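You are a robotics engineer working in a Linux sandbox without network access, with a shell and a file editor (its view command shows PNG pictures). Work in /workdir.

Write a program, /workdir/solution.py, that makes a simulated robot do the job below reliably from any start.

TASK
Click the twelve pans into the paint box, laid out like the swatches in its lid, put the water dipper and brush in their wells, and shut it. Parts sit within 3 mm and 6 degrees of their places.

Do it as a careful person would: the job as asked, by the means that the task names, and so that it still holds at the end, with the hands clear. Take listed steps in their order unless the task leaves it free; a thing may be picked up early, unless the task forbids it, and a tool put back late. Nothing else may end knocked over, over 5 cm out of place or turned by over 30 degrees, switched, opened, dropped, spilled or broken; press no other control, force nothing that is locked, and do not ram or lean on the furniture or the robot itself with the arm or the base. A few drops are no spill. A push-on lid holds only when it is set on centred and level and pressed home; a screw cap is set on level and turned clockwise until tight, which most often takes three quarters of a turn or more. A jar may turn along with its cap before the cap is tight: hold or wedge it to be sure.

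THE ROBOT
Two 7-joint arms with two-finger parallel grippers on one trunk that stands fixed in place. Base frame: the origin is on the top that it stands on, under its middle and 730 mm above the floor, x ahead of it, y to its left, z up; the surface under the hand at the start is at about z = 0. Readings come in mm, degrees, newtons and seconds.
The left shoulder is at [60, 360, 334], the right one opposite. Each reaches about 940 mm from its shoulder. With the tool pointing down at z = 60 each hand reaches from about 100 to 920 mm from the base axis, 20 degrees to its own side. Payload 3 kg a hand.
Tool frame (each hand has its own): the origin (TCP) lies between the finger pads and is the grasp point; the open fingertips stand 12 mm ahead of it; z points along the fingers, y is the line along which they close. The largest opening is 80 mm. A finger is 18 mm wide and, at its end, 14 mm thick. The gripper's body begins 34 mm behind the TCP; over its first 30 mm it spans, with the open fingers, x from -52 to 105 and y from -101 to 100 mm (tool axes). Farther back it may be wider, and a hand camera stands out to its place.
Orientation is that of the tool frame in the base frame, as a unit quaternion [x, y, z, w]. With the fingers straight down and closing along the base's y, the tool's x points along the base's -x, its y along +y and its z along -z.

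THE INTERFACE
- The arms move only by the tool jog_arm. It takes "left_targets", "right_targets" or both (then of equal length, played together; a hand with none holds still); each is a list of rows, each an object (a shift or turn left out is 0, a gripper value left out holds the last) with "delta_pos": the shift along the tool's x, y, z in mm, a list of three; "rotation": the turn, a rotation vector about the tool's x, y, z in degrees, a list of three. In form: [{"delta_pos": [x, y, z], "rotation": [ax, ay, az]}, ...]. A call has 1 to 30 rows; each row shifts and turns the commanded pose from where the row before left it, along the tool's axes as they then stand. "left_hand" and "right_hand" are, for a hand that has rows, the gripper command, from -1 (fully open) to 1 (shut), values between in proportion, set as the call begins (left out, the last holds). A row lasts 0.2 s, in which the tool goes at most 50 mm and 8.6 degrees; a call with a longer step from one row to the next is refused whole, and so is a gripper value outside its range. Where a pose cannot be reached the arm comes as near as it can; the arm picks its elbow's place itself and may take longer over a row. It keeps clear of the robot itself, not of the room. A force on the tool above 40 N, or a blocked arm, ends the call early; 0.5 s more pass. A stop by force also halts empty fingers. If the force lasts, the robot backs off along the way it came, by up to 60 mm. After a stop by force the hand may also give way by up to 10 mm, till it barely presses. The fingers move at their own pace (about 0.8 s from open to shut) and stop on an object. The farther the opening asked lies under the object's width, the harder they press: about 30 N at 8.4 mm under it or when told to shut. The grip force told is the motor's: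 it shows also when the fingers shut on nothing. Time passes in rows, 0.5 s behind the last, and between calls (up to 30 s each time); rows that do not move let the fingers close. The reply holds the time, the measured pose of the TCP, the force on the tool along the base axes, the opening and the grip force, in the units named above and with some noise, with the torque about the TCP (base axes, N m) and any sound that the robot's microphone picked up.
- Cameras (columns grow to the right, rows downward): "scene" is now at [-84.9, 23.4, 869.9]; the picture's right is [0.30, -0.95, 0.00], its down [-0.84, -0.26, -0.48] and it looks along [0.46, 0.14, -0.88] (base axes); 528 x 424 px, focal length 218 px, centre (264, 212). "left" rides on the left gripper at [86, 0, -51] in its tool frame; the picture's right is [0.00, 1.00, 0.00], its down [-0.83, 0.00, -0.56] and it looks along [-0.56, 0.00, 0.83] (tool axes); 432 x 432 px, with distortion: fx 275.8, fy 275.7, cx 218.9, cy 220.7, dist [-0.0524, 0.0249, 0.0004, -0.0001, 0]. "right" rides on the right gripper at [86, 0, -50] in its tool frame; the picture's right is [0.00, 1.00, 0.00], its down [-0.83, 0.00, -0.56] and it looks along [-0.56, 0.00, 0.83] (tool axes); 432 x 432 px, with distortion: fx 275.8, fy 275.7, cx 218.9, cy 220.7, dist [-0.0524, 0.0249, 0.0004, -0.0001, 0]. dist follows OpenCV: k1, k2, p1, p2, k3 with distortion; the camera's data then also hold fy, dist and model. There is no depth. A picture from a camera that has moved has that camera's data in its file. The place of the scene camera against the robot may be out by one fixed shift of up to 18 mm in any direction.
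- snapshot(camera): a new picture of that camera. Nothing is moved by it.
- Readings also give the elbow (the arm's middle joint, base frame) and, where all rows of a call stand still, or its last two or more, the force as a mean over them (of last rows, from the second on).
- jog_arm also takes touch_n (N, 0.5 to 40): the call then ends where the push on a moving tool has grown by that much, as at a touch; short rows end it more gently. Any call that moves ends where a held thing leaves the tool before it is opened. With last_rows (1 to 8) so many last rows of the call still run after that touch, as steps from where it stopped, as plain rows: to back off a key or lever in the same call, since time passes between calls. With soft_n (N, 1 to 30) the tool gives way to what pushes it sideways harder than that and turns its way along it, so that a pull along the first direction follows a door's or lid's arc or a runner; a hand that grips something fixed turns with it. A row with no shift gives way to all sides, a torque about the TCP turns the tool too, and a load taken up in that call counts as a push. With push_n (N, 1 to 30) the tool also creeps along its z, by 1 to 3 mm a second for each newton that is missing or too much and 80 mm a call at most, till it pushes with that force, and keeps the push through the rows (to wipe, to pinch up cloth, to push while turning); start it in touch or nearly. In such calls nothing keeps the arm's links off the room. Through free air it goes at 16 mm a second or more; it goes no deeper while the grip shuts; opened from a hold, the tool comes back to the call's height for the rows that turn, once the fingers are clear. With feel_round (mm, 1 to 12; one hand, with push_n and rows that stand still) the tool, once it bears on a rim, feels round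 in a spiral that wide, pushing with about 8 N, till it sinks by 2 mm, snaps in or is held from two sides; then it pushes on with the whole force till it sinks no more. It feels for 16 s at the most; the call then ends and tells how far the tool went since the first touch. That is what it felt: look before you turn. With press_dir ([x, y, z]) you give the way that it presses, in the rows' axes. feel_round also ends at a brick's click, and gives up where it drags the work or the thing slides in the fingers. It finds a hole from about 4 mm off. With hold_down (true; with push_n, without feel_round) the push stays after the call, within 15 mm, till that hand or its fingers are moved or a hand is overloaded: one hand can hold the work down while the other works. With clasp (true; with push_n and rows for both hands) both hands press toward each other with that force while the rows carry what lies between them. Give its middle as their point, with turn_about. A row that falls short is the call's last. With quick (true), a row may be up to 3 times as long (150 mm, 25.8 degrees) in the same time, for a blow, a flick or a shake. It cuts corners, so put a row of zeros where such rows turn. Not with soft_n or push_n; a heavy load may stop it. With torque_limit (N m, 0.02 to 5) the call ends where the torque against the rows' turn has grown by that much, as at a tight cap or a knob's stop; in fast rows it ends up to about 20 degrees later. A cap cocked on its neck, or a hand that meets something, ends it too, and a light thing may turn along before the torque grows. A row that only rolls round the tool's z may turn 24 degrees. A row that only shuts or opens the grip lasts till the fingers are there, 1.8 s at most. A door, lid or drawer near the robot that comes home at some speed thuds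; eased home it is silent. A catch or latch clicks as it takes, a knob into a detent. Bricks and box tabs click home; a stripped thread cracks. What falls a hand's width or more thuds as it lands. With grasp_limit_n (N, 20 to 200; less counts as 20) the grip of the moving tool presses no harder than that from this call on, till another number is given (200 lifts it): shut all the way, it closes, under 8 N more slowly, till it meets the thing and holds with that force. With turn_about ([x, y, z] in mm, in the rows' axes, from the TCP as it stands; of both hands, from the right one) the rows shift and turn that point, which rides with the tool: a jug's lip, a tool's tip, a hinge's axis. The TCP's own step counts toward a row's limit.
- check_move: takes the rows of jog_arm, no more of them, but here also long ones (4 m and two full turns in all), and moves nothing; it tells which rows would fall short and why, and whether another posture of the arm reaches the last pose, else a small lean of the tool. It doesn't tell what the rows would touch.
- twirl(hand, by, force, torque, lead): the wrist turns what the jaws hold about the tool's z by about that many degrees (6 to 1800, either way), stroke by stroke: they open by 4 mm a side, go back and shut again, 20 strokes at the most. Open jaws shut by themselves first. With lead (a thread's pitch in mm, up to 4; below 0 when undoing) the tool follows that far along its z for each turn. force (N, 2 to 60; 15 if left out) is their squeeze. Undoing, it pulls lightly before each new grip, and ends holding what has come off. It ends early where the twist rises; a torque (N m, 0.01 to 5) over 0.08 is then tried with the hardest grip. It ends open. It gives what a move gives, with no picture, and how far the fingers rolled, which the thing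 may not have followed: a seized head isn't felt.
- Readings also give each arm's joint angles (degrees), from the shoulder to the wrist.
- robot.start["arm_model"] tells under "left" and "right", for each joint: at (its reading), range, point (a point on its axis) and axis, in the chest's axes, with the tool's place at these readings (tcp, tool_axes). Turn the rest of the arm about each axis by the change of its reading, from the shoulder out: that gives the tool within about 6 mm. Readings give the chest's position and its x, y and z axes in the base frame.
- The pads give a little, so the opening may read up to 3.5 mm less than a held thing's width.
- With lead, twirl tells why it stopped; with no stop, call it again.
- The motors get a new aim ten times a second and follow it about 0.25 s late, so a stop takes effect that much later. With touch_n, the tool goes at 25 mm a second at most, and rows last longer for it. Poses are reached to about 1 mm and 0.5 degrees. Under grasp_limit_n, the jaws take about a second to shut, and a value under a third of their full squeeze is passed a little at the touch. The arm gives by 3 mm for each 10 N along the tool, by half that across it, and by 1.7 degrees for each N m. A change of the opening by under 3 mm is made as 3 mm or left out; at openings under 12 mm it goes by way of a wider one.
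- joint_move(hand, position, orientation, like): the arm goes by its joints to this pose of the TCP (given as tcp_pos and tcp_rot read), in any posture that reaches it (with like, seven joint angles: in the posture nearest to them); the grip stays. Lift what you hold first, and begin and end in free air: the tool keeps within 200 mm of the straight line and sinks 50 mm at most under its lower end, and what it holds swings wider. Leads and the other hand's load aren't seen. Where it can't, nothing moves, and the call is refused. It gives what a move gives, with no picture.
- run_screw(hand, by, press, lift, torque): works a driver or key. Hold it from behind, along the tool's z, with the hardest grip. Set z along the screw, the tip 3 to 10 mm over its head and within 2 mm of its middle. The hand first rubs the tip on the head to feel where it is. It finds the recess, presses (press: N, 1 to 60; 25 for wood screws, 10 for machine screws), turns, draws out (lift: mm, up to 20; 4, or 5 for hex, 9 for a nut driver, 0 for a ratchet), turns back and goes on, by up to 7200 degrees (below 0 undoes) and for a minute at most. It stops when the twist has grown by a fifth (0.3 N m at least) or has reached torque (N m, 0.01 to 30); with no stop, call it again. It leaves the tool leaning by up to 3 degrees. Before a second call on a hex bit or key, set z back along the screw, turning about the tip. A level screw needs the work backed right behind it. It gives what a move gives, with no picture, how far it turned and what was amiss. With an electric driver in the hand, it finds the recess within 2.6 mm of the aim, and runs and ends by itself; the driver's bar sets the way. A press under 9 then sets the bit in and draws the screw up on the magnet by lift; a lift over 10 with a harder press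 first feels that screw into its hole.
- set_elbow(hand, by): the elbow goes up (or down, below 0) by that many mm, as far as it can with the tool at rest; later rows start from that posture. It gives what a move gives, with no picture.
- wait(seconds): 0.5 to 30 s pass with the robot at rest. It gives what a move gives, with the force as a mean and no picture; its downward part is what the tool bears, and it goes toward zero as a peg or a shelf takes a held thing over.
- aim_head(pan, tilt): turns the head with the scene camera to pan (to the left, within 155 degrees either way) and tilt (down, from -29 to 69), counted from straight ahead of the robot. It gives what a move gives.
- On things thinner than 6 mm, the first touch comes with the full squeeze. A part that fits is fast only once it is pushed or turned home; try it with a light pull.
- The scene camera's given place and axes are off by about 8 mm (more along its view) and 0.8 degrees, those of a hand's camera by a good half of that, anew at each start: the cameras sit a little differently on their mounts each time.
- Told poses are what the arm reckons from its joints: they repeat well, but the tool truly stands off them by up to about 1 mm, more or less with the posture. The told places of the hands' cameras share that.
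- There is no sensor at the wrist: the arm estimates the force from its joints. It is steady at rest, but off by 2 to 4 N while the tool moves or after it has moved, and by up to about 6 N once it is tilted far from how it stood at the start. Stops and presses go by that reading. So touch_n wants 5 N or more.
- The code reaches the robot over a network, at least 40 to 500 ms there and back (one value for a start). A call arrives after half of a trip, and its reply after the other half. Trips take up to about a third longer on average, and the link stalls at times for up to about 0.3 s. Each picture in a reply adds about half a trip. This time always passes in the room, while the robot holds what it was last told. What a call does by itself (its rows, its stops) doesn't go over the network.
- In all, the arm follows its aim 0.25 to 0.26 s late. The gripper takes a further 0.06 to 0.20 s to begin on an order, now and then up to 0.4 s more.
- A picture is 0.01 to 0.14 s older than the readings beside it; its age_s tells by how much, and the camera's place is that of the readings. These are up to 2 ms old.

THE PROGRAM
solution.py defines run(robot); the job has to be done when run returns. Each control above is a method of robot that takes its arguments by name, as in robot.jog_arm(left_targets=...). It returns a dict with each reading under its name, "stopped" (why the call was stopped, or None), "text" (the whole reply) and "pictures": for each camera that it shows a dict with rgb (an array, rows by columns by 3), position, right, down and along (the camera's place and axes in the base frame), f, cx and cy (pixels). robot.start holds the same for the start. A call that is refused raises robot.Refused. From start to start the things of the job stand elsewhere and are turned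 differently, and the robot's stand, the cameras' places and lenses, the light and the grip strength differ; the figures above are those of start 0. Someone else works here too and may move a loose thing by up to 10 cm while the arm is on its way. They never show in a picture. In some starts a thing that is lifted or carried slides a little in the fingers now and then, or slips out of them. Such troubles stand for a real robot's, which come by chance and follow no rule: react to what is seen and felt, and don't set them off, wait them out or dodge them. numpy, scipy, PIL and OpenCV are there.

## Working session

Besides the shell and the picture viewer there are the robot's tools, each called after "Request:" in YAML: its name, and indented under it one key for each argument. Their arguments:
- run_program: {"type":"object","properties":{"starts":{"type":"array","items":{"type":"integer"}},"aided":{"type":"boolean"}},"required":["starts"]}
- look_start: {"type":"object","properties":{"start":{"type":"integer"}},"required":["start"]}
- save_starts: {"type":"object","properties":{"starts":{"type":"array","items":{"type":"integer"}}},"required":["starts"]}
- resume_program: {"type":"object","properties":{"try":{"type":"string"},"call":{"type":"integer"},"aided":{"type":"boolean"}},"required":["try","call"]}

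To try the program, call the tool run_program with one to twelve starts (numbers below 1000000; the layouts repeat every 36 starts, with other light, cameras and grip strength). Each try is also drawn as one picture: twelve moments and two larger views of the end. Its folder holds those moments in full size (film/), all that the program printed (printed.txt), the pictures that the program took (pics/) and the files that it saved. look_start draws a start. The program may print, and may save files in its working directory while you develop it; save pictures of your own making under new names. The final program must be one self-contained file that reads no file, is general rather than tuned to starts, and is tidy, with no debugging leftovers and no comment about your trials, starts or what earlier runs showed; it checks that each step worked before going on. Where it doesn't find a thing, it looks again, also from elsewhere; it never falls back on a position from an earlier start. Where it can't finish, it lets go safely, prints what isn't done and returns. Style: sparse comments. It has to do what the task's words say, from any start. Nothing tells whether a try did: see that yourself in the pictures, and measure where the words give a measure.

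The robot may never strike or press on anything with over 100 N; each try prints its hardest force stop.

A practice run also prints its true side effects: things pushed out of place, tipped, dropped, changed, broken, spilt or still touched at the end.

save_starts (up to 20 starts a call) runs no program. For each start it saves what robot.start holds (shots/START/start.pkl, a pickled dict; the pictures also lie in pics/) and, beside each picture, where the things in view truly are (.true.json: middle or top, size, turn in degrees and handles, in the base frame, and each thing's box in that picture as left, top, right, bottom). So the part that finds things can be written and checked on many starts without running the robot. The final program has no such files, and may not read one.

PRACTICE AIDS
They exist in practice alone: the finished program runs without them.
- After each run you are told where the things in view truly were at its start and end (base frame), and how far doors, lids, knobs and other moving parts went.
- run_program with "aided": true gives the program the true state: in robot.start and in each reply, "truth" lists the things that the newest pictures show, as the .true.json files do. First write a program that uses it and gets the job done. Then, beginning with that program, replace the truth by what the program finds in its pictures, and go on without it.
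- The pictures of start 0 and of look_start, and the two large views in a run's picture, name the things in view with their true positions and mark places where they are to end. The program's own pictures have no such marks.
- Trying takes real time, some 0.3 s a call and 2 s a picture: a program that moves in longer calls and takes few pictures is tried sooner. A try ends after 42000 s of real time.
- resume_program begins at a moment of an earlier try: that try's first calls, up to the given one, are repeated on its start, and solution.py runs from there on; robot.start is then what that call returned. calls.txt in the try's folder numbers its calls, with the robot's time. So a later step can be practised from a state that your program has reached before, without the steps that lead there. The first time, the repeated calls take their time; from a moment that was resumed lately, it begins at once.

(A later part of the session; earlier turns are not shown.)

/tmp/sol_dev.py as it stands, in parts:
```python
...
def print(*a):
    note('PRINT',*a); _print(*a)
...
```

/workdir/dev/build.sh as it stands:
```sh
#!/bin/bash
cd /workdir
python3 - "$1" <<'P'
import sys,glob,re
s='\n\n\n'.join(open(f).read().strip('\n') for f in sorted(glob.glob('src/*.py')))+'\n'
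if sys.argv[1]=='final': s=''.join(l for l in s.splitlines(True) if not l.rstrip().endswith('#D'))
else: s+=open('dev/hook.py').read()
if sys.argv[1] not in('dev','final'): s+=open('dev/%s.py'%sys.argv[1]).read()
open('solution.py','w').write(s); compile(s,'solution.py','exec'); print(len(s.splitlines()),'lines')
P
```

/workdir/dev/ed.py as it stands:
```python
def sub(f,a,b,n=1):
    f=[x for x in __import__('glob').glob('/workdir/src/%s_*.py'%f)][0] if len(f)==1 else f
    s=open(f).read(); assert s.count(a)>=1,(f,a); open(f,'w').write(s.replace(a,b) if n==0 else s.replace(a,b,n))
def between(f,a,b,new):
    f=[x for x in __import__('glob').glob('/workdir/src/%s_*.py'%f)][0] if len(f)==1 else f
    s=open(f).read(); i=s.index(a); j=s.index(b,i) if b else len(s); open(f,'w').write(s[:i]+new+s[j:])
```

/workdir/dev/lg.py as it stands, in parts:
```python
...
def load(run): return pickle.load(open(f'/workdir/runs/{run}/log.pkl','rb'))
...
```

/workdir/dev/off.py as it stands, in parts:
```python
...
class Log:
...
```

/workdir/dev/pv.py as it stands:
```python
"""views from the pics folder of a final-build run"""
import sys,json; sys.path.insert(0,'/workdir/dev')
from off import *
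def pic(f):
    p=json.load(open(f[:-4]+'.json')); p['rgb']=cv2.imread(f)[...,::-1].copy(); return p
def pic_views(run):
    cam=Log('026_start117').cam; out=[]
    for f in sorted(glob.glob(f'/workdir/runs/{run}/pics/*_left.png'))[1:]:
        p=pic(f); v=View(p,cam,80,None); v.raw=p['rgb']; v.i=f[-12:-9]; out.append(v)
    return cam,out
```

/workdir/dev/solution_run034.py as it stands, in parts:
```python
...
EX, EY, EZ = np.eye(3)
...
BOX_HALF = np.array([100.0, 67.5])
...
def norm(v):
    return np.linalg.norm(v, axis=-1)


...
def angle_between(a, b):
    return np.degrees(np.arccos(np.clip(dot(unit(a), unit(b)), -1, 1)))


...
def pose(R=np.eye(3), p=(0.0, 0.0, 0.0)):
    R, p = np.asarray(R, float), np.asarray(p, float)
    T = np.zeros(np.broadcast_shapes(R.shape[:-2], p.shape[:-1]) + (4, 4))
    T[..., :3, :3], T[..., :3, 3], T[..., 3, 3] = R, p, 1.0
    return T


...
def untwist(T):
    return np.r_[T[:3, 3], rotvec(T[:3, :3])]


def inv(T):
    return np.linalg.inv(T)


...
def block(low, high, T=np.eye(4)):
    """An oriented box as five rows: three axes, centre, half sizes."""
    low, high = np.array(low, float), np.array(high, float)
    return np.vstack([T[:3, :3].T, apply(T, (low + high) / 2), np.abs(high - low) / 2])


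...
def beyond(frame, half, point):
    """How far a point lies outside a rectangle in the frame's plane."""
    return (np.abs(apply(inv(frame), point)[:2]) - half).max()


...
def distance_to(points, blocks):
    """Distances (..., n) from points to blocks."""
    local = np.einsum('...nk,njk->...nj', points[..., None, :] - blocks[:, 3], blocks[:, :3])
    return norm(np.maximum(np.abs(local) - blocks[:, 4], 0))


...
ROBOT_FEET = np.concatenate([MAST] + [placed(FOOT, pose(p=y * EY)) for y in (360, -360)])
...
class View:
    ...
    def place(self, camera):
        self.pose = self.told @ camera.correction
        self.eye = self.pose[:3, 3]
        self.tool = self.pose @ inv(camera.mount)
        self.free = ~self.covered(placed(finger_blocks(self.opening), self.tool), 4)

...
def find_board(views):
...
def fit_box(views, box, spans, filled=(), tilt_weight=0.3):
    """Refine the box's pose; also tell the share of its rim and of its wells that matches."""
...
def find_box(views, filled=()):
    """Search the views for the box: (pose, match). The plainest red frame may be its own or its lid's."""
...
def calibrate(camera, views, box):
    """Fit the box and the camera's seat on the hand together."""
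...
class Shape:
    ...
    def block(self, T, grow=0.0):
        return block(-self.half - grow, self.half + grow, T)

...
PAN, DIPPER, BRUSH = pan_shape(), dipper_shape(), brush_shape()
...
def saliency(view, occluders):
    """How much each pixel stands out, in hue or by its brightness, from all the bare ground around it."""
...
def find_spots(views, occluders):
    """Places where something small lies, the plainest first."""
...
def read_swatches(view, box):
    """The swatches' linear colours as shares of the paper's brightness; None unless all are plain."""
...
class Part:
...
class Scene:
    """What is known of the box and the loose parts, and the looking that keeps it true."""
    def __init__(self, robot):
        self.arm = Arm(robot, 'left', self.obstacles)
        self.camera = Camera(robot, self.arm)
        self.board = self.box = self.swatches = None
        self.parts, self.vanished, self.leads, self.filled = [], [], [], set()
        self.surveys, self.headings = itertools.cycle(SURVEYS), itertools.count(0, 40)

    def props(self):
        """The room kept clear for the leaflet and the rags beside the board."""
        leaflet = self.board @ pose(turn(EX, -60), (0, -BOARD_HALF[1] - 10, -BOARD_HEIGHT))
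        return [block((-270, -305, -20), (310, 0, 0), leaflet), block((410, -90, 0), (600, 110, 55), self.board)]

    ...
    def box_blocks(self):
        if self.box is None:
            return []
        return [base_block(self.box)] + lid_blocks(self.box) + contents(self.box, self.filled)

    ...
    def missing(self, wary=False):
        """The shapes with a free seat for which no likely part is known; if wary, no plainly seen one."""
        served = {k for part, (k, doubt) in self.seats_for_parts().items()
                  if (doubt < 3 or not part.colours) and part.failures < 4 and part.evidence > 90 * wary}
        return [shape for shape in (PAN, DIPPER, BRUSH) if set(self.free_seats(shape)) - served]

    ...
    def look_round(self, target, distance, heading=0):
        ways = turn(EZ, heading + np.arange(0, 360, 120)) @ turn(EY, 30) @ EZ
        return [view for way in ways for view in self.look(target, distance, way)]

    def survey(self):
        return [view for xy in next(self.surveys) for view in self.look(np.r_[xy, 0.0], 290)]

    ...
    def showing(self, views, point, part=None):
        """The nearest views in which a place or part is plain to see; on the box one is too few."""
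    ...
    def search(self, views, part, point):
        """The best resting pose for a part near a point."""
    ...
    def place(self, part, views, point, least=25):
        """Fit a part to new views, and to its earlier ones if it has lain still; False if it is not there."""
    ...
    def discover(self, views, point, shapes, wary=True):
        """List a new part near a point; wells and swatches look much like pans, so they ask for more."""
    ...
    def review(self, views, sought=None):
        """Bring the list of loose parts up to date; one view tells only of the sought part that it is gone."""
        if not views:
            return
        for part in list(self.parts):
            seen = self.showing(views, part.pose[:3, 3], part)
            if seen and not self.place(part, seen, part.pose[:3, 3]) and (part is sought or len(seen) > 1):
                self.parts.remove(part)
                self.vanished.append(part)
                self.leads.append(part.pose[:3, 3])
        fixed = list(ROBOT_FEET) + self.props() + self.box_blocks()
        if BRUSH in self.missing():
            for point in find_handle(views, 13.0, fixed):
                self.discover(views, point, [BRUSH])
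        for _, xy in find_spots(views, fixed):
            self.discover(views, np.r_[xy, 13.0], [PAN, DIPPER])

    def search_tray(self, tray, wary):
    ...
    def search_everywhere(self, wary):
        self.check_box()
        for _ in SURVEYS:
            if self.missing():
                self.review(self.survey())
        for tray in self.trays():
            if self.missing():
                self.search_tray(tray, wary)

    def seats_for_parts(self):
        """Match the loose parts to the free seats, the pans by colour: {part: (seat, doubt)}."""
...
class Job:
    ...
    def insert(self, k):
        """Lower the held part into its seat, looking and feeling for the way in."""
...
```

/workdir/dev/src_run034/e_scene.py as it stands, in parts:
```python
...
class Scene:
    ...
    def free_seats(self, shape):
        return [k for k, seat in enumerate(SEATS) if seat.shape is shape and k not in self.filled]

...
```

View /workdir/v/a.png

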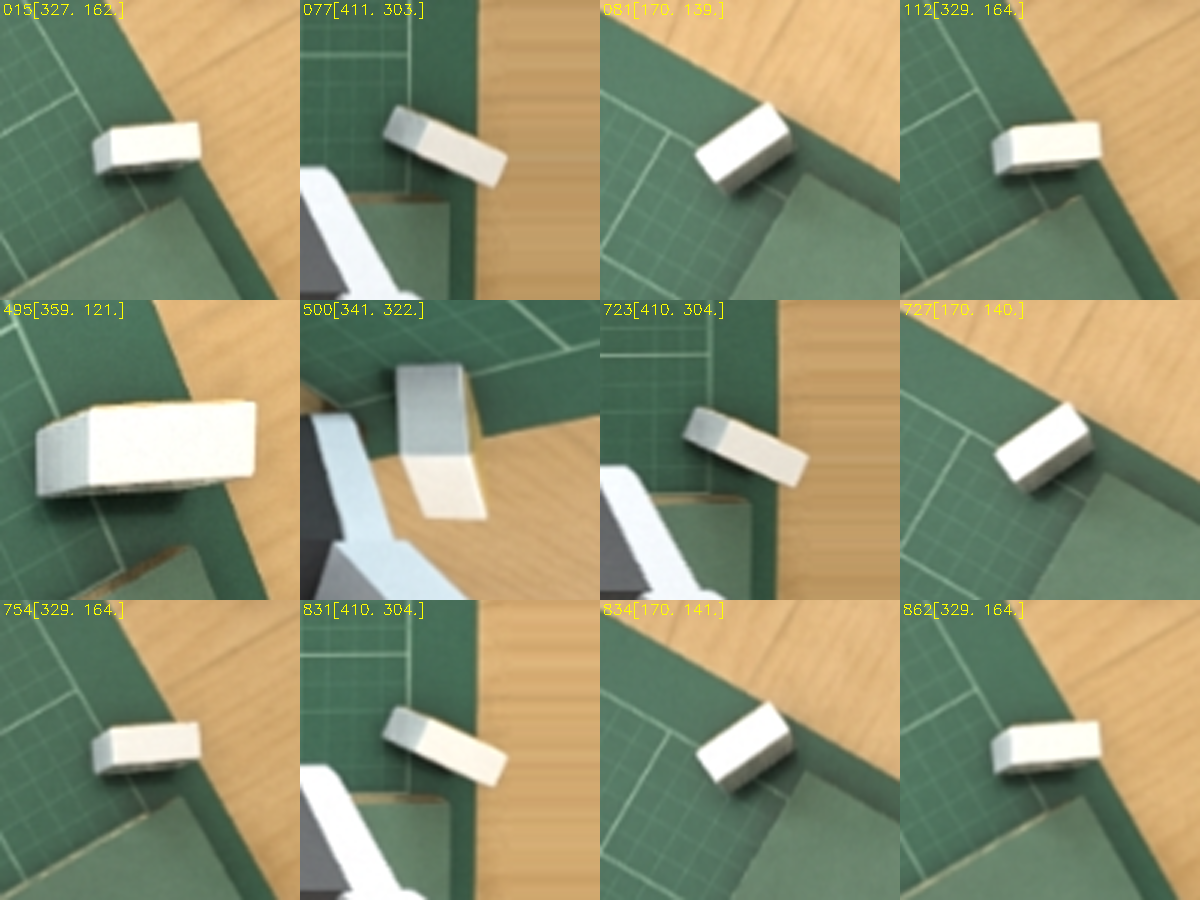

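```bash
cd /workdir && cat src/c_vision.py | sed -n 1,200p; cat dev/spots_eval.py
```

```text
# Pictures

BURNT_OUT = 246


def sample(image, uv, interpolation=cv2.INTER_LINEAR):
    flat = uv.reshape(len(uv), -1, 2).astype(np.float32)
    out = cv2.remap(image, flat, None, interpolation, borderMode=cv2.BORDER_REPLICATE)
    return out.reshape(uv.shape[:-1] + image.shape[2:])


def told_pose(picture):
    axes = np.array([picture['right'], picture['down'], picture['along']]).T
    return pose(Rotation.from_matrix(axes).as_matrix(), picture['position'])


class Camera:
    """The left hand's camera, with the correction to where it is said to sit."""

    def __init__(self, robot, arm):
        self.robot, self.arm = robot, arm
        self.correction = np.eye(4)
        self.mounts = [inv(arm.tool) @ told_pose(robot.start['pictures']['left'])]

    @property
    def mount(self):
        mean = np.mean(self.mounts, axis=0)
        return pose(Rotation.from_matrix(mean[:3, :3]).as_matrix(), mean[:3, 3]) @ self.correction

    def shoot(self):
        self.arm.take_reply(self.robot.wait(seconds=0.5))
        picture = self.robot.snapshot(camera='left')['pictures']['left']
        self.mounts.append(inv(self.arm.tool) @ told_pose(picture))
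        return View(picture, self, self.arm.opening, self.arm.load)


class View:
    def __init__(self, picture, camera, opening, load):
        self.told, self.opening, self.load = told_pose(picture), opening, load
        self.focal = np.array([picture['f'], picture.get('fy', picture['f'])])
        self.centre = np.array([picture['cx'], picture['cy']])
        self.dist = np.array(picture.get('dist', np.zeros(5)), float)
        self.rgb = cv2.GaussianBlur(picture['rgb'].astype(np.float32), (0, 0), 0.5)
        self.size = np.array(self.rgb.shape[1::-1])
        self.grey = self.rgb @ np.float32([0.3, 0.6, 0.1])
        self.white = self.rgb.min(2)
        r, g, b = np.moveaxis(self.rgb, 2, 0)
        self.red = np.clip((r - g - 0.8 * np.abs(g - b)) / (r + g + b + 30), 0, 0.25) * 400
        self.place(camera)

    def place(self, camera):
        self.pose = self.told @ camera.correction
        self.eye = self.pose[:3, 3]
        self.tool = self.pose @ inv(camera.mount)
        self.free = ~self.covered(placed(finger_blocks(self.opening), self.tool), 4)

    def local(self, points):
        return (points - self.eye) @ self.pose[:3, :3]

    def project(self, points):
        c = self.local(np.asarray(points, float))
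        x, y = np.moveaxis(np.clip(c[..., :2] / np.maximum(c[..., 2:], 1.0), -3, 3), -1, 0)
        k1, k2, p1, p2, k3 = self.dist
        r2 = np.minimum(x * x + y * y, 1.6)
        gain = 1 + r2 * (k1 + r2 * (k2 + r2 * k3))
        return np.stack([x * gain + 2 * p1 * x * y + p2 * (r2 + 2 * x * x),
                         y * gain + 2 * p2 * x * y + p1 * (r2 + 2 * y * y)], -1) * self.focal + self.centre

    def covered(self, blocks, grow):
        mask = np.zeros(self.grey.shape, np.uint8)
        for b in blocks:
            ends = corners(b)
            points = np.linspace(ends[:, None], ends[None], 7).reshape(-1, 3)
            points = points[self.local(points)[:, 2] > 15]
            if len(points) > 2:
                cv2.fillConvexPoly(mask, cv2.convexHull(np.round(self.project(points)).astype(np.int32)), 1)
        return cv2.dilate(mask, np.ones((2 * grow + 1,) * 2, np.uint8)) > 0

    def inside(self, uv, border=3):
        return ((uv > border) & (uv < self.size - 1 - border)).all(-1)

    def shows(self, uv, border=3):
        u, v = np.moveaxis(np.clip(np.round(uv).astype(int), 0, self.size - 1), -1, 0)
        return self.inside(uv, border) & self.free[v, u]

    def across(self, points, tangents, normals):
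        """Edge points in the picture, with directions along the edge and toward its normal."""
        uv = self.project(points)
        along = unit(self.project(points + 0.3 * tangents) - uv)
        out = along[..., ::-1] * (1, -1)
        side = dot(self.project(points + 0.3 * normals) - uv, out)
        return uv, along, out * np.where(side < 0, -1, 1)[..., None]

    def pull(self, points, out):
        """Pixels moved along `out` for each mm that the points move."""
        c = self.local(points)
        scaled = out * self.focal / c[:, 2:]
        return np.c_[scaled, -dot(scaled, c[:, :2]) / c[:, 2]] @ self.pose[:3, :3].T


def steps(image, uv, along, out, offsets, width=1.0):
    """The rise of the image across each edge point, at each offset from it."""
    line = uv[:, None] + offsets[..., None] * out[:, None]
    spread = line[:, :, None] + np.arange(-2.0, 2.1)[:, None] * along[:, None, None]
    half = out[:, None, None] * width / 2
    return (sample(image, spread + half, cv2.INTER_CUBIC) - sample(image, spread - half, cv2.INTER_CUBIC)).mean(2)


def peaks(response, offsets):
    """Place and height of each row's peak; height 0 where it lies at the row's end."""
    k = response.argmax(1)
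    inner = np.clip(k, 1, len(offsets) - 2)
    a, b, c = (response[np.arange(len(k)), inner + d] for d in (-1, 0, 1))
    fine = np.clip(0.5 * (a - c) / np.minimum(a - 2 * b + c, -1e-6), -1, 1)
    return offsets[inner] + fine * (offsets[1] - offsets[0]), np.where(k == inner, b, 0)


def search_offsets(span):
    return np.linspace(-span, span, 2 * int(min(3 * span, span + 8)) + 1)


def jacobian(pull, points, T):
    """Pixels moved for each component of a twist in the frame T."""
    R = T[:3, :3]
    return np.c_[pull @ R, np.radians(np.cross(points - T[:3, 3], pull)) @ R]


def robust_step(J, misses, scale, prior_weights, prior_misses):
    x = np.zeros(J.shape[1])
    for shrink in (3.0, 2.0, 1.0, 1.0):
        weighted = J / (1 + ((misses - J @ x) / (scale * shrink)) ** 2)[:, None]
        x = np.linalg.solve(weighted.T @ J + np.diag(prior_weights),
                            weighted.T @ misses + prior_weights * prior_misses)
    return x


def plan_view(views, channel, height, low, high, cell, occluders=()):
    """The mean of a channel on a level plane, and where it was seen; rows are x, columns y."""
    x, y = np.meshgrid(*(np.arange(a, b, cell) for a, b in zip(low, high)), indexing='ij')
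    points = np.stack([x, y, np.full(x.shape, height)], -1)
    total, count = np.zeros(x.shape), np.zeros(x.shape)
    for view in views:
        uv = view.project(points)
        seen = view.shows(uv)
        seen[seen] = ~hidden(view.eye, points[seen], occluders, 2.0)
        weight = seen / (1 + (norm(points[..., :2] - view.eye[:2]) / 150) ** 2)
        total += weight * sample(channel(view), uv)
        count += weight
    return (total / np.maximum(count, 1e-6)).astype(np.float32), count > 0


def best_frames(image, half, bands, yaws, low, cell):
    """For each yaw, the best (score, x, y, yaw) of a rectangle's outline with weighted bands."""
    n = int((norm(half) + 16) / cell)
    padded = np.pad(image, n)
    x, y = np.mgrid[-n:n + 1, -n:n + 1] * cell
    found = []
    for yaw in yaws:
        c, s = np.cos(np.radians(yaw)), np.sin(np.radians(yaw))
        beyond = np.maximum(np.abs(c * x + s * y) - half[0], np.abs(c * y - s * x) - half[1])
        kernel = np.zeros(x.shape, np.float32)
        for start, end, weight in bands:
            band = np.clip(np.minimum(beyond - start, end - beyond) / cell + 0.5, 0, 1)
            kernel += weight * band / band.sum()
        _, score, _, (j, i) = cv2.minMaxLoc(cv2.matchTemplate(padded, kernel, cv2.TM_CCORR))
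        found.append((score, low[0] + i * cell, low[1] + j * cell, yaw))
    return sorted(found, reverse=True)


def find_board(views):
    def green(view):
        return np.clip((view.rgb[..., 1] - view.rgb[..., 0]) / (view.grey + 10) * 12, -1, 1)

    low, cell = (-60, -280), 2.0
    image, _ = plan_view(views, green, BOARD_HEIGHT, low, (1080, 480), cell)
    bands = ((-10, 0, 1.0), (0, 10, -1.0))
    _, x, y, yaw = best_frames(image, BOARD_HALF, bands, np.arange(-12, 12.1, 1.0), low, cell)[0]
    return pose(turn(EZ, yaw), (x, y, BOARD_HEIGHT))


# The box

def outline(centre, half, step=4.0):
    """Points and outward normals round a rectangle on the deck."""
    rows = []
    for k, sign in itertools.product((0, 1), (-1, 1)):
        out, along = sign * np.eye(3)[k], np.eye(3)[1 - k]
        reach = half[1 - k] - 2.5
        for t in np.linspace(-reach, reach, int(2 * reach / step) + 2):
            rows.append([np.r_[centre, 0] + out * half[k] + along * t, out])
    return np.array(rows)


RING = turn(EZ, np.arange(0, 360, 10)) @ EX
RIM_EDGES = outline((0, 0), DECK_HALF)
WELL_EDGES = np.concatenate(
    [outline(well, WELL_HALF) for well in WELLS] + [outline(GROOVE, GROOVE_HALF)]
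    + [np.stack([np.r_[DIPPER_WELL, 0] + DIPPER_WELL_RADIUS * RING, RING], 1)])
PAINT_EDGES = [outline(well, (8.35, 13.85)) + [7.4 * EZ, 0 * EZ] for well in WELLS]

import sys; sys.path.insert(0,'/workdir/dev')
from plan_all import *
import os
for d in sorted(glob.glob('/workdir/runs/%s*'%sys.argv[1])):
    if not os.path.exists(d+'/log.pkl'): continue
    run=d.split('/')[-1]; g=open_run(run); s=int(run.split('start')[1]); sc=truth_scene(s%36)
    hi=int(re.match(r'\[(\d+)\]',[l for l in g.notes if 'corr' in l][0])[1])
    sc.board=g.board; fixed=list(ROBOT_FEET)+(sc.props() if len(sys.argv)<3 else [])+[base_block(g.box)]+lid_blocks(g.box)
    V=[g.view(i) for i in g.snaps if i<hi]
    S=find_spots(V,fixed); out=[]
    for p in sc.parts:
        if p.shape is BRUSH: continue
        sco,xy=min(S,key=lambda x:norm(x[1]-p.pose[:2,3])); out.append((round(float(sco),2) if norm(xy-p.pose[:2,3])<14 else 0,int(norm(xy-p.pose[:2,3])),p.name[:5]))
    print(s,len(S),sorted(out)[:4],'max off',max(o[1] for o in out))
```

```bash
cd /workdir && cat > /tmp/a.py <<'P'
import sys; sys.path.insert(0,'/workdir/dev')
from pv import *
cam,vs=pic_views('034_start163')
by={v.i:v for v in vs}
s1=vs[:8]; close=vs[8:14]
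box,m=find_box(s1); box=calibrate(cam,close,box); print(untwist(box),untwist(cam.correction))
for v in vs: v.place(cam)
g=Log('026_start117'); sc=Scene(g.robot); sc.box=box; sc.board=find_board(s1); print(untwist(sc.board))
sc.swatches=read_swatches(vs[14],box)
fixed=list(ROBOT_FEET)+sc.props()+sc.box_blocks()
P=np.array([926,246,10.])
for views in (s1+close, vs[16:26]):
    sp=find_spots(views,fixed)
    print([(round(float(s),2),xy) for s,xy in sp if norm(xy-P[:2])<60], len(sp))
    seen=sc.showing(views,P); print([v.i for v in seen])
    f=sc.search(seen,Part(PAN),P); print(f.pose[:3,3],f[1:], angle_between(f.pose[:3,2],EZ))
    for s,xy in sp:
        if norm(xy-P[:2])<25:
            f=sc.search(seen,Part(PAN),np.r_[xy,13]); print('spot',f.pose[:3,3],f[1:], angle_between(f.pose[:3,2],EZ))
cv2.imwrite('v/a.png',np.vstack([np.hstack([by[i].raw[...,::-1],np.dstack([saliency(by[i],fixed)*255]*3).astype(np.uint8)]) for i in ('015','081')]))
P
python3 /tmp/a.py
```

```text
[549.89 150.2   22.4   -0.04   0.13 179.91] [ 0.44  0.25 -0.86 -0.11  0.16  0.32]
[550.  60.   8.   0.   0.   0.]
[(0.52, array([928., 246.]))] 31
['015']
[926.39 245.81   9.48] (np.float64(32.8461141072766), np.float64(0.2793579763524558)) 90.00340851502659
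spot [926.39 245.81   9.48] (np.float64(32.8572876147442), np.float64(0.2794790046157433)) 90.00339987238999
[(0.54, array([926., 246.]))] 38
['081', '077']
[925.84 245.44   9.61] (np.float64(101.52884916137461), np.float64(0.5809450740334892)) 89.99242863224723
spot [925.84 245.44   9.61] (np.float64(101.52884916137461), np.float64(0.5809450740334892)) 89.99242863224723
```

View /workdir/v/a.png

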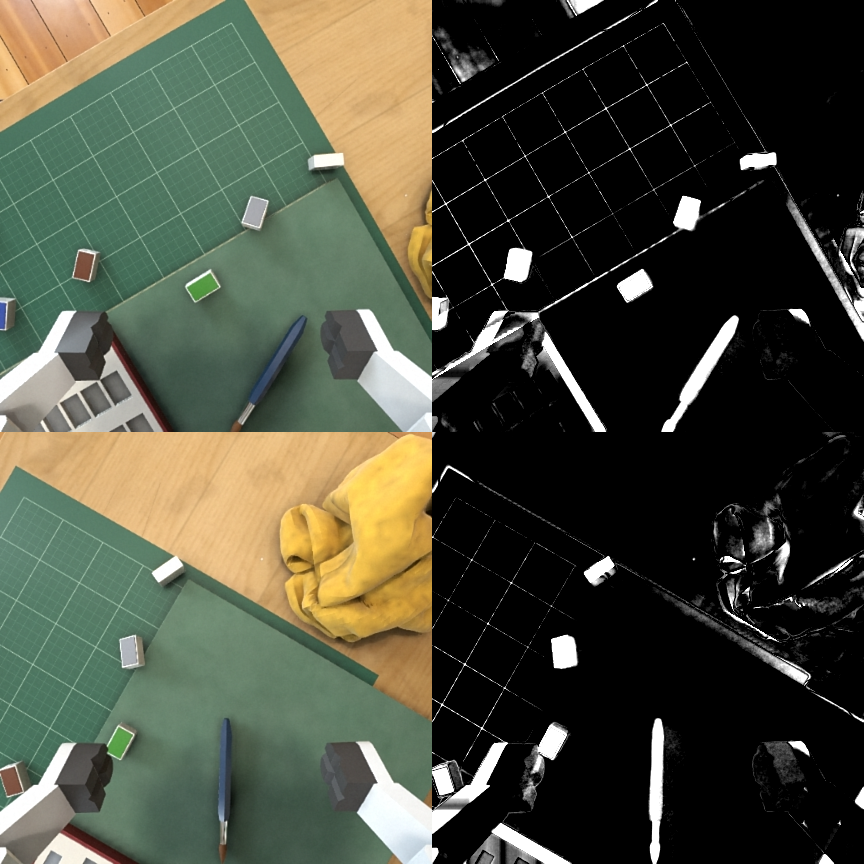

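```bash
cd /workdir && cat > /tmp/a.py <<'P'
import sys; sys.path.insert(0,'/workdir/dev')
from pv import *
cam,vs=pic_views('034_start163')
by={v.i:v for v in vs}
s1=vs[:8]; close=vs[8:14]
box,m=find_box(s1); box=calibrate(cam,close,box); print(untwist(box),untwist(cam.correction))
for v in vs: v.place(cam)
g=Log('026_start117'); sc=Scene(g.robot); sc.box=box; sc.board=find_board(s1); print(untwist(sc.board))
sc.swatches=read_swatches(vs[14],box)
sc.review(s1+close); print(len(sc.parts), [s.name for s in sc.missing()])
sc.review(vs[16:26]); print(len(sc.parts), [s.name for s in sc.missing()])
for p,(k,d) in sc.seats_for_parts().items(): print(p.shape.name,p.pose[:3,3],k,d,len(p.colours),p.evidence)
sc.review(vs[26:34]); print(len(sc.parts), [s.name for s in sc.missing()])
P
python3 /tmp/a.py
```

```text
[549.89 150.2   22.4   -0.04   0.13 179.91] [ 0.44  0.25 -0.86 -0.11  0.16  0.32]
[550.  60.   8.   0.   0.   0.]
  place brush [761.58  84.28  13.98] tilt 0 ev 252 m 0.54 3 0
  place pan [245.04  21.83  14.5 ] tilt 180 ev 16 m 0.32 2 0
  place dipper [246.    21.2   16.69] tilt 0 ev 159 m 0.47 2 0
  place pan [574.79 384.1    6.66] tilt 0 ev 241 m 0.68 3 0
  place pan [234.83 147.33  14.5 ] tilt 0 ev 290 m 0.80 3 0
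  place pan [836.17 236.25  10.79] tilt 19 ev 162 m 0.71 2 0
  place pan [553.79 279.68   6.52] tilt 0 ev 298 m 0.85 3 0
  place pan [753.74 200.15  14.67] tilt 0 ev 261 m 0.73 3 0
  place pan [329.51 381.56   6.64] tilt 0 ev 161 m 0.67 2 0
  place pan [420.79 148.48  14.34] tilt 0 ev 306 m 0.79 3 0
  place pan [658.14 278.52   6.81] tilt 0 ev 279 m 0.86 3 0
  place pan [329.96 204.28  14.79] tilt 0 ev 310 m 0.90 3 0
  place pan [210.96 195.37  14.5 ] tilt 0 ev 311 m 0.90 3 0
  place pan [479.69 272.71   6.56] tilt 0 ev 286 m 0.79 3 0
  place dipper [921.96 243.07  16.97] tilt 90 ev 37 m 0.45 1 0
  place pan [945.89  67.52  13.79] tilt 123 ev 32 m 0.37 1 0
15 []
  place brush [761.65  84.22  14.11] tilt 0 ev 489 m 0.61 2 3
  place dipper [245.83  21.21  16.5 ] tilt 0 ev 273 m 0.52 2 2
  place pan [574.68 384.16   6.68] tilt 0 ev 441 m 0.75 2 3
  place pan [234.82 147.27  14.4 ] tilt 0 ev 493 m 0.84 2 3
  place pan [836.22 236.14  11.19] tilt 19 ev 331 m 0.75 2 2
  place pan [553.7  279.64   6.59] tilt 0 ev 486 m 0.84 2 3
  place pan [753.72 200.23  14.65] tilt 0 ev 463 m 0.83 2 3
  place pan [329.32 381.52   6.7 ] tilt 0 ev 379 m 0.64 3 2
  place pan [421.01 148.44  14.62] tilt 0 ev 495 m 0.80 2 3
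  place pan [658.13 278.59   6.82] tilt 0 ev 476 m 0.88 2 3
  place pan [329.89 204.21  14.83] tilt 0 ev 483 m 0.82 2 3
  place pan [210.81 195.31  14.43] tilt 0 ev 609 m 0.91 3 3
  place pan [479.71 272.55   6.77] tilt 0 ev 452 m 0.76 2 3
  place dipper [922.74 244.05  17.  ] tilt 90 ev 29 m 0.11 1 1
  place pan [950.16  71.7    9.51] tilt 90 ev 4 m 0.08 1 1
15 []
brush [761.65  84.22  14.11] 13 0.0 0 489.19352804541415
dipper [245.83  21.21  16.5 ] 12 0.0 0 272.95728725716674
dipper [921.96 243.07  16.97] 12 0.0 0 37.26597855651697
pan [574.68 384.16   6.68] 3 0.0 5 441.3859407425691
pan [234.82 147.27  14.4 ] 1 0.0 5 492.6141470527245
pan [836.22 236.14  11.19] 10 0.0 4 330.5348686323248
pan [553.7  279.64   6.59] 5 0.0 5 486.1385352792783
pan [753.72 200.23  14.65] 7 0.0 5 462.980946934042
pan [329.32 381.52   6.7 ] 2 0.0 5 378.9682528254021
pan [421.01 148.44  14.62] 0 0.0 5 494.8325072547252
pan [658.13 278.59   6.82] 9 0.0 5 475.9972888625701
pan [329.89 204.21  14.83] 4 0.0 5 482.85599777231965
pan [210.81 195.31  14.43] 6 0.0 6 609.3918776356865
pan [479.71 272.55   6.77] 11 0.0 5 451.6466138218923
pan [945.89  67.52  13.79] 8 inf 0 32.196455630703014
  place brush [761.71  84.42  13.94] tilt 0 ev 529 m 0.65 2 3
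  place dipper [245.97  21.08  16.43] tilt 0 ev 361 m 0.51 2 3
  place pan [574.58 384.2    6.7 ] tilt 0 ev 467 m 0.70 2 3
  place pan [234.76 147.26  14.35] tilt 0 ev 599 m 0.86 3 3
  place pan [836.26 236.22  11.25] tilt 19 ev 434 m 0.78 2 3
  place pan [553.57 279.75   6.52] tilt 0 ev 477 m 0.82 2 3
  place pan [753.72 200.31  14.67] tilt 0 ev 495 m 0.84 2 3
  place pan [329.21 381.52   6.7 ] tilt 0 ev 390 m 0.66 2 3
  place pan [420.94 148.35  14.54] tilt 0 ev 476 m 0.82 2 3
  place pan [658.14 278.68   6.59] tilt 0 ev 513 m 0.90 2 3
  place pan [329.83 204.2   14.59] tilt 0 ev 589 m 0.84 3 3
  place pan [210.73 195.31  14.39] tilt 0 ev 602 m 0.91 3 3
  place pan [479.59 272.62   6.77] tilt 0 ev 464 m 0.81 2 3
  place dipper [922.   243.23  16.94] tilt 90 ev 77 m 0.52 1 1
  place pan [945.87  73.92  13.84] tilt 57 ev 32 m 0.32 1 1
15 []
```

```bash
cd /workdir && cat dev/ed.py && python3 - <<'P'
import sys; sys.path.insert(0,'dev')
from ed import *
between('e','    def missing(self, wary=False):','    def free_seats(self, shape):','''    def likely_parts(self, wary):
        """The likeliest part for each free seat that has one; if wary, only plainly seen parts count."""
        matches = sorted(self.seats_for_parts().items(), key=lambda match: match[0].evidence)
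        return {k: part for part, (k, doubt) in matches
                if (doubt < 3 or not part.colours) and part.failures < 4 and part.evidence > 90 * wary}

    def missing(self, wary=False):
        served = set(self.likely_parts(wary))
        return [shape for shape in (PAN, DIPPER, BRUSH) if set(self.free_seats(shape)) - served]

''')
P
grep -n "def free_seats" -B8 -A3 src/e_scene.py
cat > /tmp/b.py <<'P'
import sys; sys.path.insert(0,'/workdir/dev')
from pv import *
for run in sys.argv[1:]:
    cam,vs=pic_views(run)
    s1=vs[:8]; close=vs[8:14]
    box,m=find_box(s1); box=calibrate(cam,close,box); print(run,untwist(box))
    for v in vs: v.place(cam)
    last=None
    for v in vs[14:]:
        t=v.eye+v.pose[:3,2]*(20-v.eye[2])/v.pose[2,2]
        if beyond(box,BOX_HALF,t)>0: continue
        b,m=max((fit_box([v],box,sp,(),3.0) for sp in ((4,2.5,2),(30,16,8,4,2.5,2))),key=lambda x:x[1])
        d=untwist(inv(box)@b)
        if m>0.3:
            if norm(d)>1: print(last,v.i,d,round(float(m),2))
            box=b; last=v.i
    print('end',last,untwist(box))
P
python3 /tmp/b.py 034_start162 034_start167
```

```text
def sub(f,a,b,n=1):
    f=[x for x in __import__('glob').glob('/workdir/src/%s_*.py'%f)][0] if len(f)==1 else f
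    s=open(f).read(); assert s.count(a)>=1,(f,a); open(f,'w').write(s.replace(a,b) if n==0 else s.replace(a,b,n))
def between(f,a,b,new):
    f=[x for x in __import__('glob').glob('/workdir/src/%s_*.py'%f)][0] if len(f)==1 else f
    s=open(f).read(); i=s.index(a); j=s.index(b,i) if b else len(s); open(f,'w').write(s[:i]+new+s[j:])
87-        matches = sorted(self.seats_for_parts().items(), key=lambda match: match[0].evidence)
88-        return {k: part for part, (k, doubt) in matches
89-                if (doubt < 3 or not part.colours) and part.failures < 4 and part.evidence > 90 * wary}
90-
91-    def missing(self, wary=False):
92-        served = set(self.likely_parts(wary))
93-        return [shape for shape in (PAN, DIPPER, BRUSH) if set(self.free_seats(shape)) - served]
94-
95:    def free_seats(self, shape):
96-        return [k for k, seat in enumerate(SEATS) if seat.shape is shape and k not in self.filled]
97-
98-    def look(self, target, distance, toward=EZ, roll=None):
034_start162 [ 449.73  100.06   21.87   -0.05   -0.14 -179.94]
064 728 [ 5.17  1.31 -0.16 -0.31  0.    8.4 ] 0.51
end 791 [ 444.43   98.83   21.92   -0.13   -0.24 -171.42]
034_start167 [550.2  149.94  22.53  -0.07   0.2  179.99]
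317 358 [ 0.36  0.94 -0.27  0.01 -0.18  0.04] 0.6
574 617 [-0.03  0.04  1.03  0.29 -0.38  0.01] 0.37
694 715 [ 0.28  1.12 -0.42 -0.02 -0.21  0.03] 0.56
726 769 [-4.02  9.31  0.14  0.11  0.19 -3.28] 0.31
end 792 [554.72 139.97  21.72  -0.39   0.65 176.66]
```

```bash
cd /workdir && cat > /tmp/c.py <<'P'
import json,glob,sys,numpy as np,cv2
run,a,b=sys.argv[1],int(sys.argv[2]),int(sys.argv[3])
fs=sorted(glob.glob(f'runs/{run}/pics/*_left.json'),key=lambda f:int(f.split('/')[-1].split('_')[0])); ims=[]
for f in fs:
    i=int(f.split('/')[-1].split('_')[0])
    if not a<=i<=b: continue
    p=json.load(open(f)); e=np.array(p['position']); d=np.array(p['along'])
    t=e+d*(10-e[2])/d[2]
    print(i, e.round(), t.round()[:2], end=' | ')
    im=cv2.resize(cv2.imread(f[:-4]+'png'),(300,300),interpolation=cv2.INTER_AREA); cv2.putText(im,str(i),(2,16),0,.6,(0,255,255),2); ims.append(im)
if len(sys.argv)>4:
    while len(ims)%4: ims.append(ims[0]*0)
    cv2.imwrite(sys.argv[4],np.vstack([np.hstack(ims[i:i+4]) for i in range(0,len(ims),4)]))
print()
P
cp /tmp/c.py dev/pics.py; python3 /tmp/c.py 034_start167 726 792 v/a.png; python3 /tmp/c.py 034_start162 55 135 v/b.png
```

```text
726 [566. 127. 132.] [484. 127.] | 730 [853. -12. 192.] [855. -12.] | 738 [827. -18. 151.] [853.  -9.] | 754 [276.  20. 193.] [273.  21.] | 759 [217.  53. 114.] [278.  18.] | 769 [476. 199. 102.] [539. 199.] | 774 [552. 155. 351.] [552. 159.] | 779 [484. 193. 105.] [547. 189.] | 792 [483. 193. 131.] [563. 189.] | 
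55 [396.  49. 184.] [452.  98.] | 60 [465.  21. 261.] [463. -48.] | 64 [444. 100. 225.] [444.  98.] | 67 [126. 108. 284.] [127. 105.] | 71 [248. 335. 283.] [249. 334.] | 74 [495. 337. 283.] [497. 336.] | 78 [726. 330. 284.] [725. 328.] | 81 [877. 164. 284.] [874. 164.] | 85 [696. 112. 283.] [693. 109.] | 88 [718. -66. 283.] [714. -67.] | 92 [485. -48. 284.] [484. -50.] | 95 [316. 138. 283.] [317. 135.] | 99 [256. -70. 284.] [255. -72.] | 104 [316.  51. 153.] [318.  51.] | 112 [301. 142. 112.] [312.  74.] | 122 [445.  99. 225.] [444.  98.] | 127 [444.  99. 345.] [443.  97.] | 130 [316. 145. 153.] [316. 144.] | 
```

View /workdir/v/a.png

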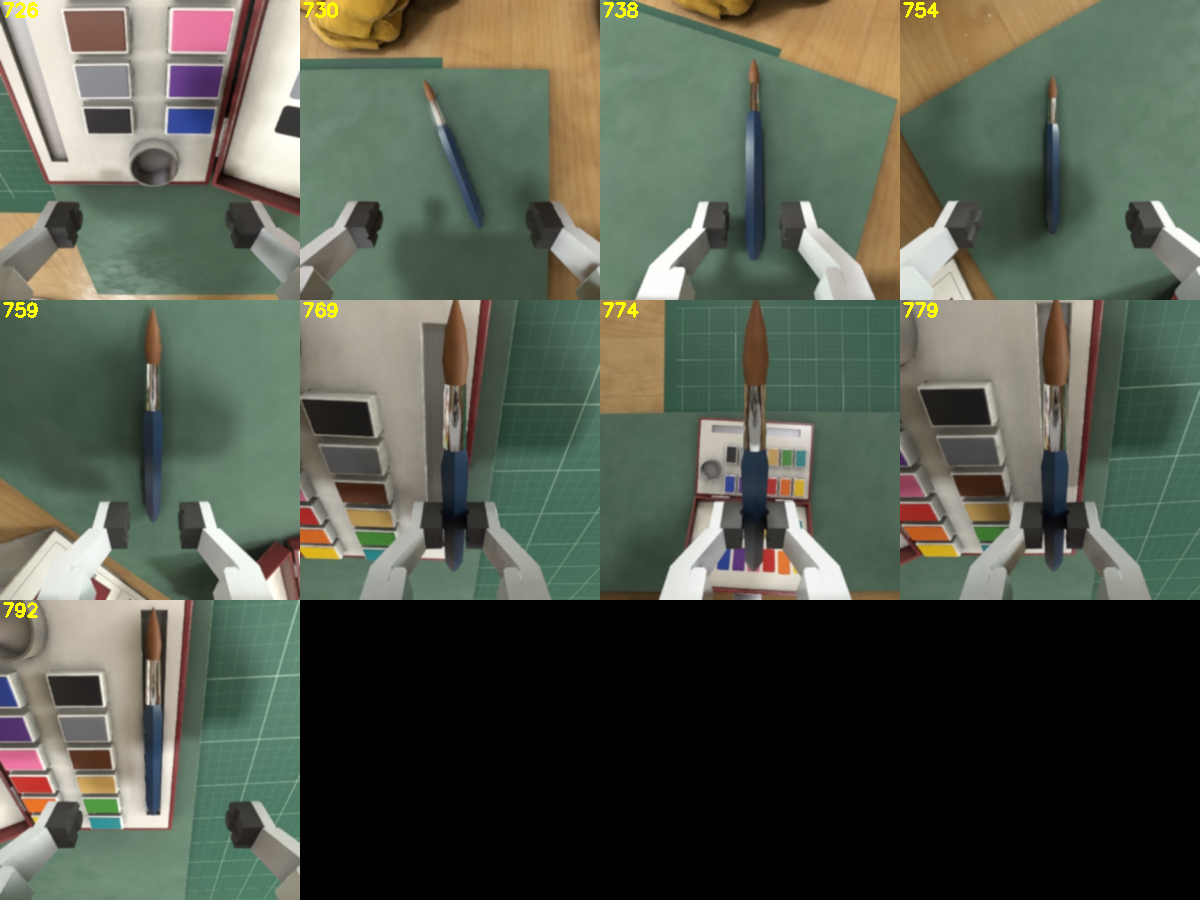

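View /workdir/v/b.png

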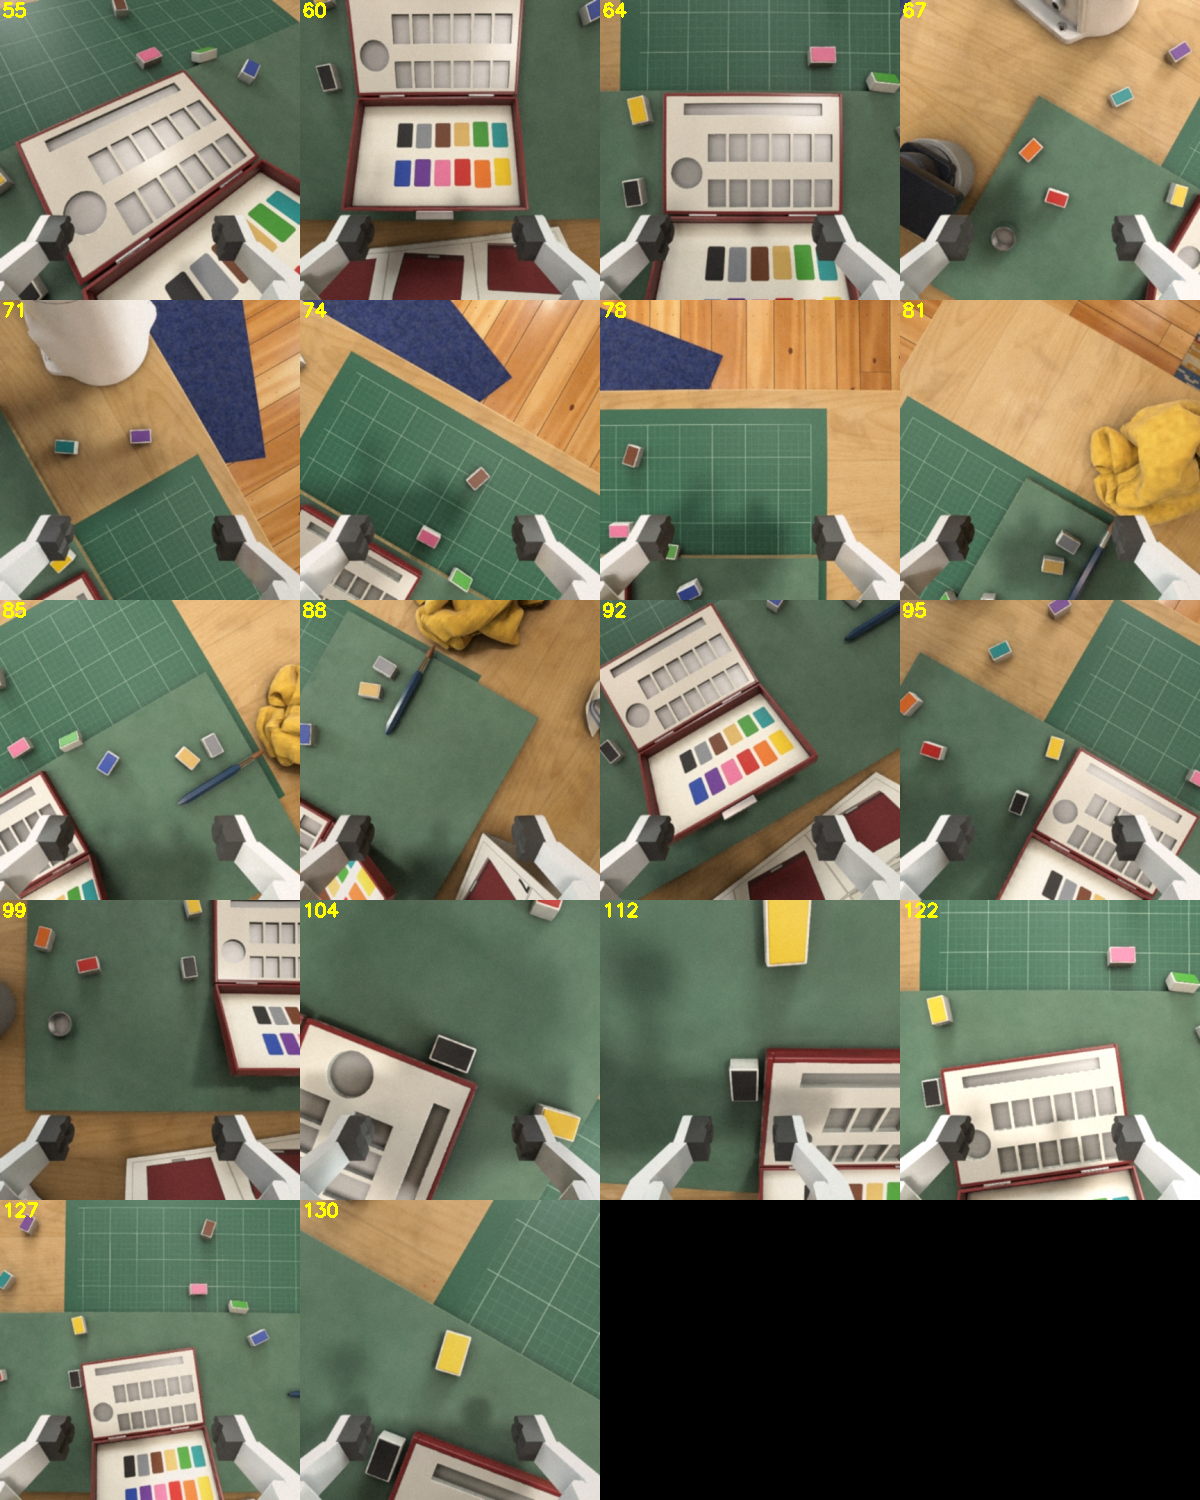

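```bash
cd /workdir && python3 - <<'P'
import sys; sys.path.insert(0,'dev')
from ed import *
sub('e','''        """Bring the list of loose parts up to date; one view tells only of the sought part that it is gone."""
        if not views:
            return
''','''        """Bring the list of loose parts up to date; one view tells only of the sought part that it is gone."""
        if not views:
            return
''')
sub('e','''        for _, xy in find_spots(views, fixed):
            self.discover(views, np.r_[xy, 13.0], [PAN, DIPPER])
''','''        self.spots = [np.r_[xy, 13.0] for _, xy in find_spots(views, fixed)]
        for point in self.spots:
            self.discover(views, point, [PAN, DIPPER])

    def search_table(self):
        """Survey the table, then look closely at the plainest spots that no likely part accounts for."""
        self.review(self.survey())
        known = [part.shape.block(part.pose) for part in self.likely_parts(wary=True).values()]
        for point in [p for p in self.spots if all(distance_to(p, b[None]) > 12 for b in known)][:2]:
            if self.missing():
                self.review(self.look_round(point, 190, next(self.headings)))
''')
sub('e','''            if self.missing():
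                self.review(self.survey())
''','''            if self.missing():
                self.search_table()
''')
sub('e','self.parts, self.vanished, self.leads, self.filled = [], [], [], set()','self.parts, self.vanished, self.leads, self.spots, self.filled = [], [], [], [], set()')
P
dev/build.sh dev; cat dev/nt.sh
```

```text
2036 lines
#!/bin/bash
# nt.sh RUN from to
awk -v a=$2 -v b=$3 '{i=substr($1,2,length($1)-2)+0; if(i>=a&&i<=b) print}' /workdir/runs/$1/notes.txt | grep -v " press " | cut -c1-${4:-180}
```

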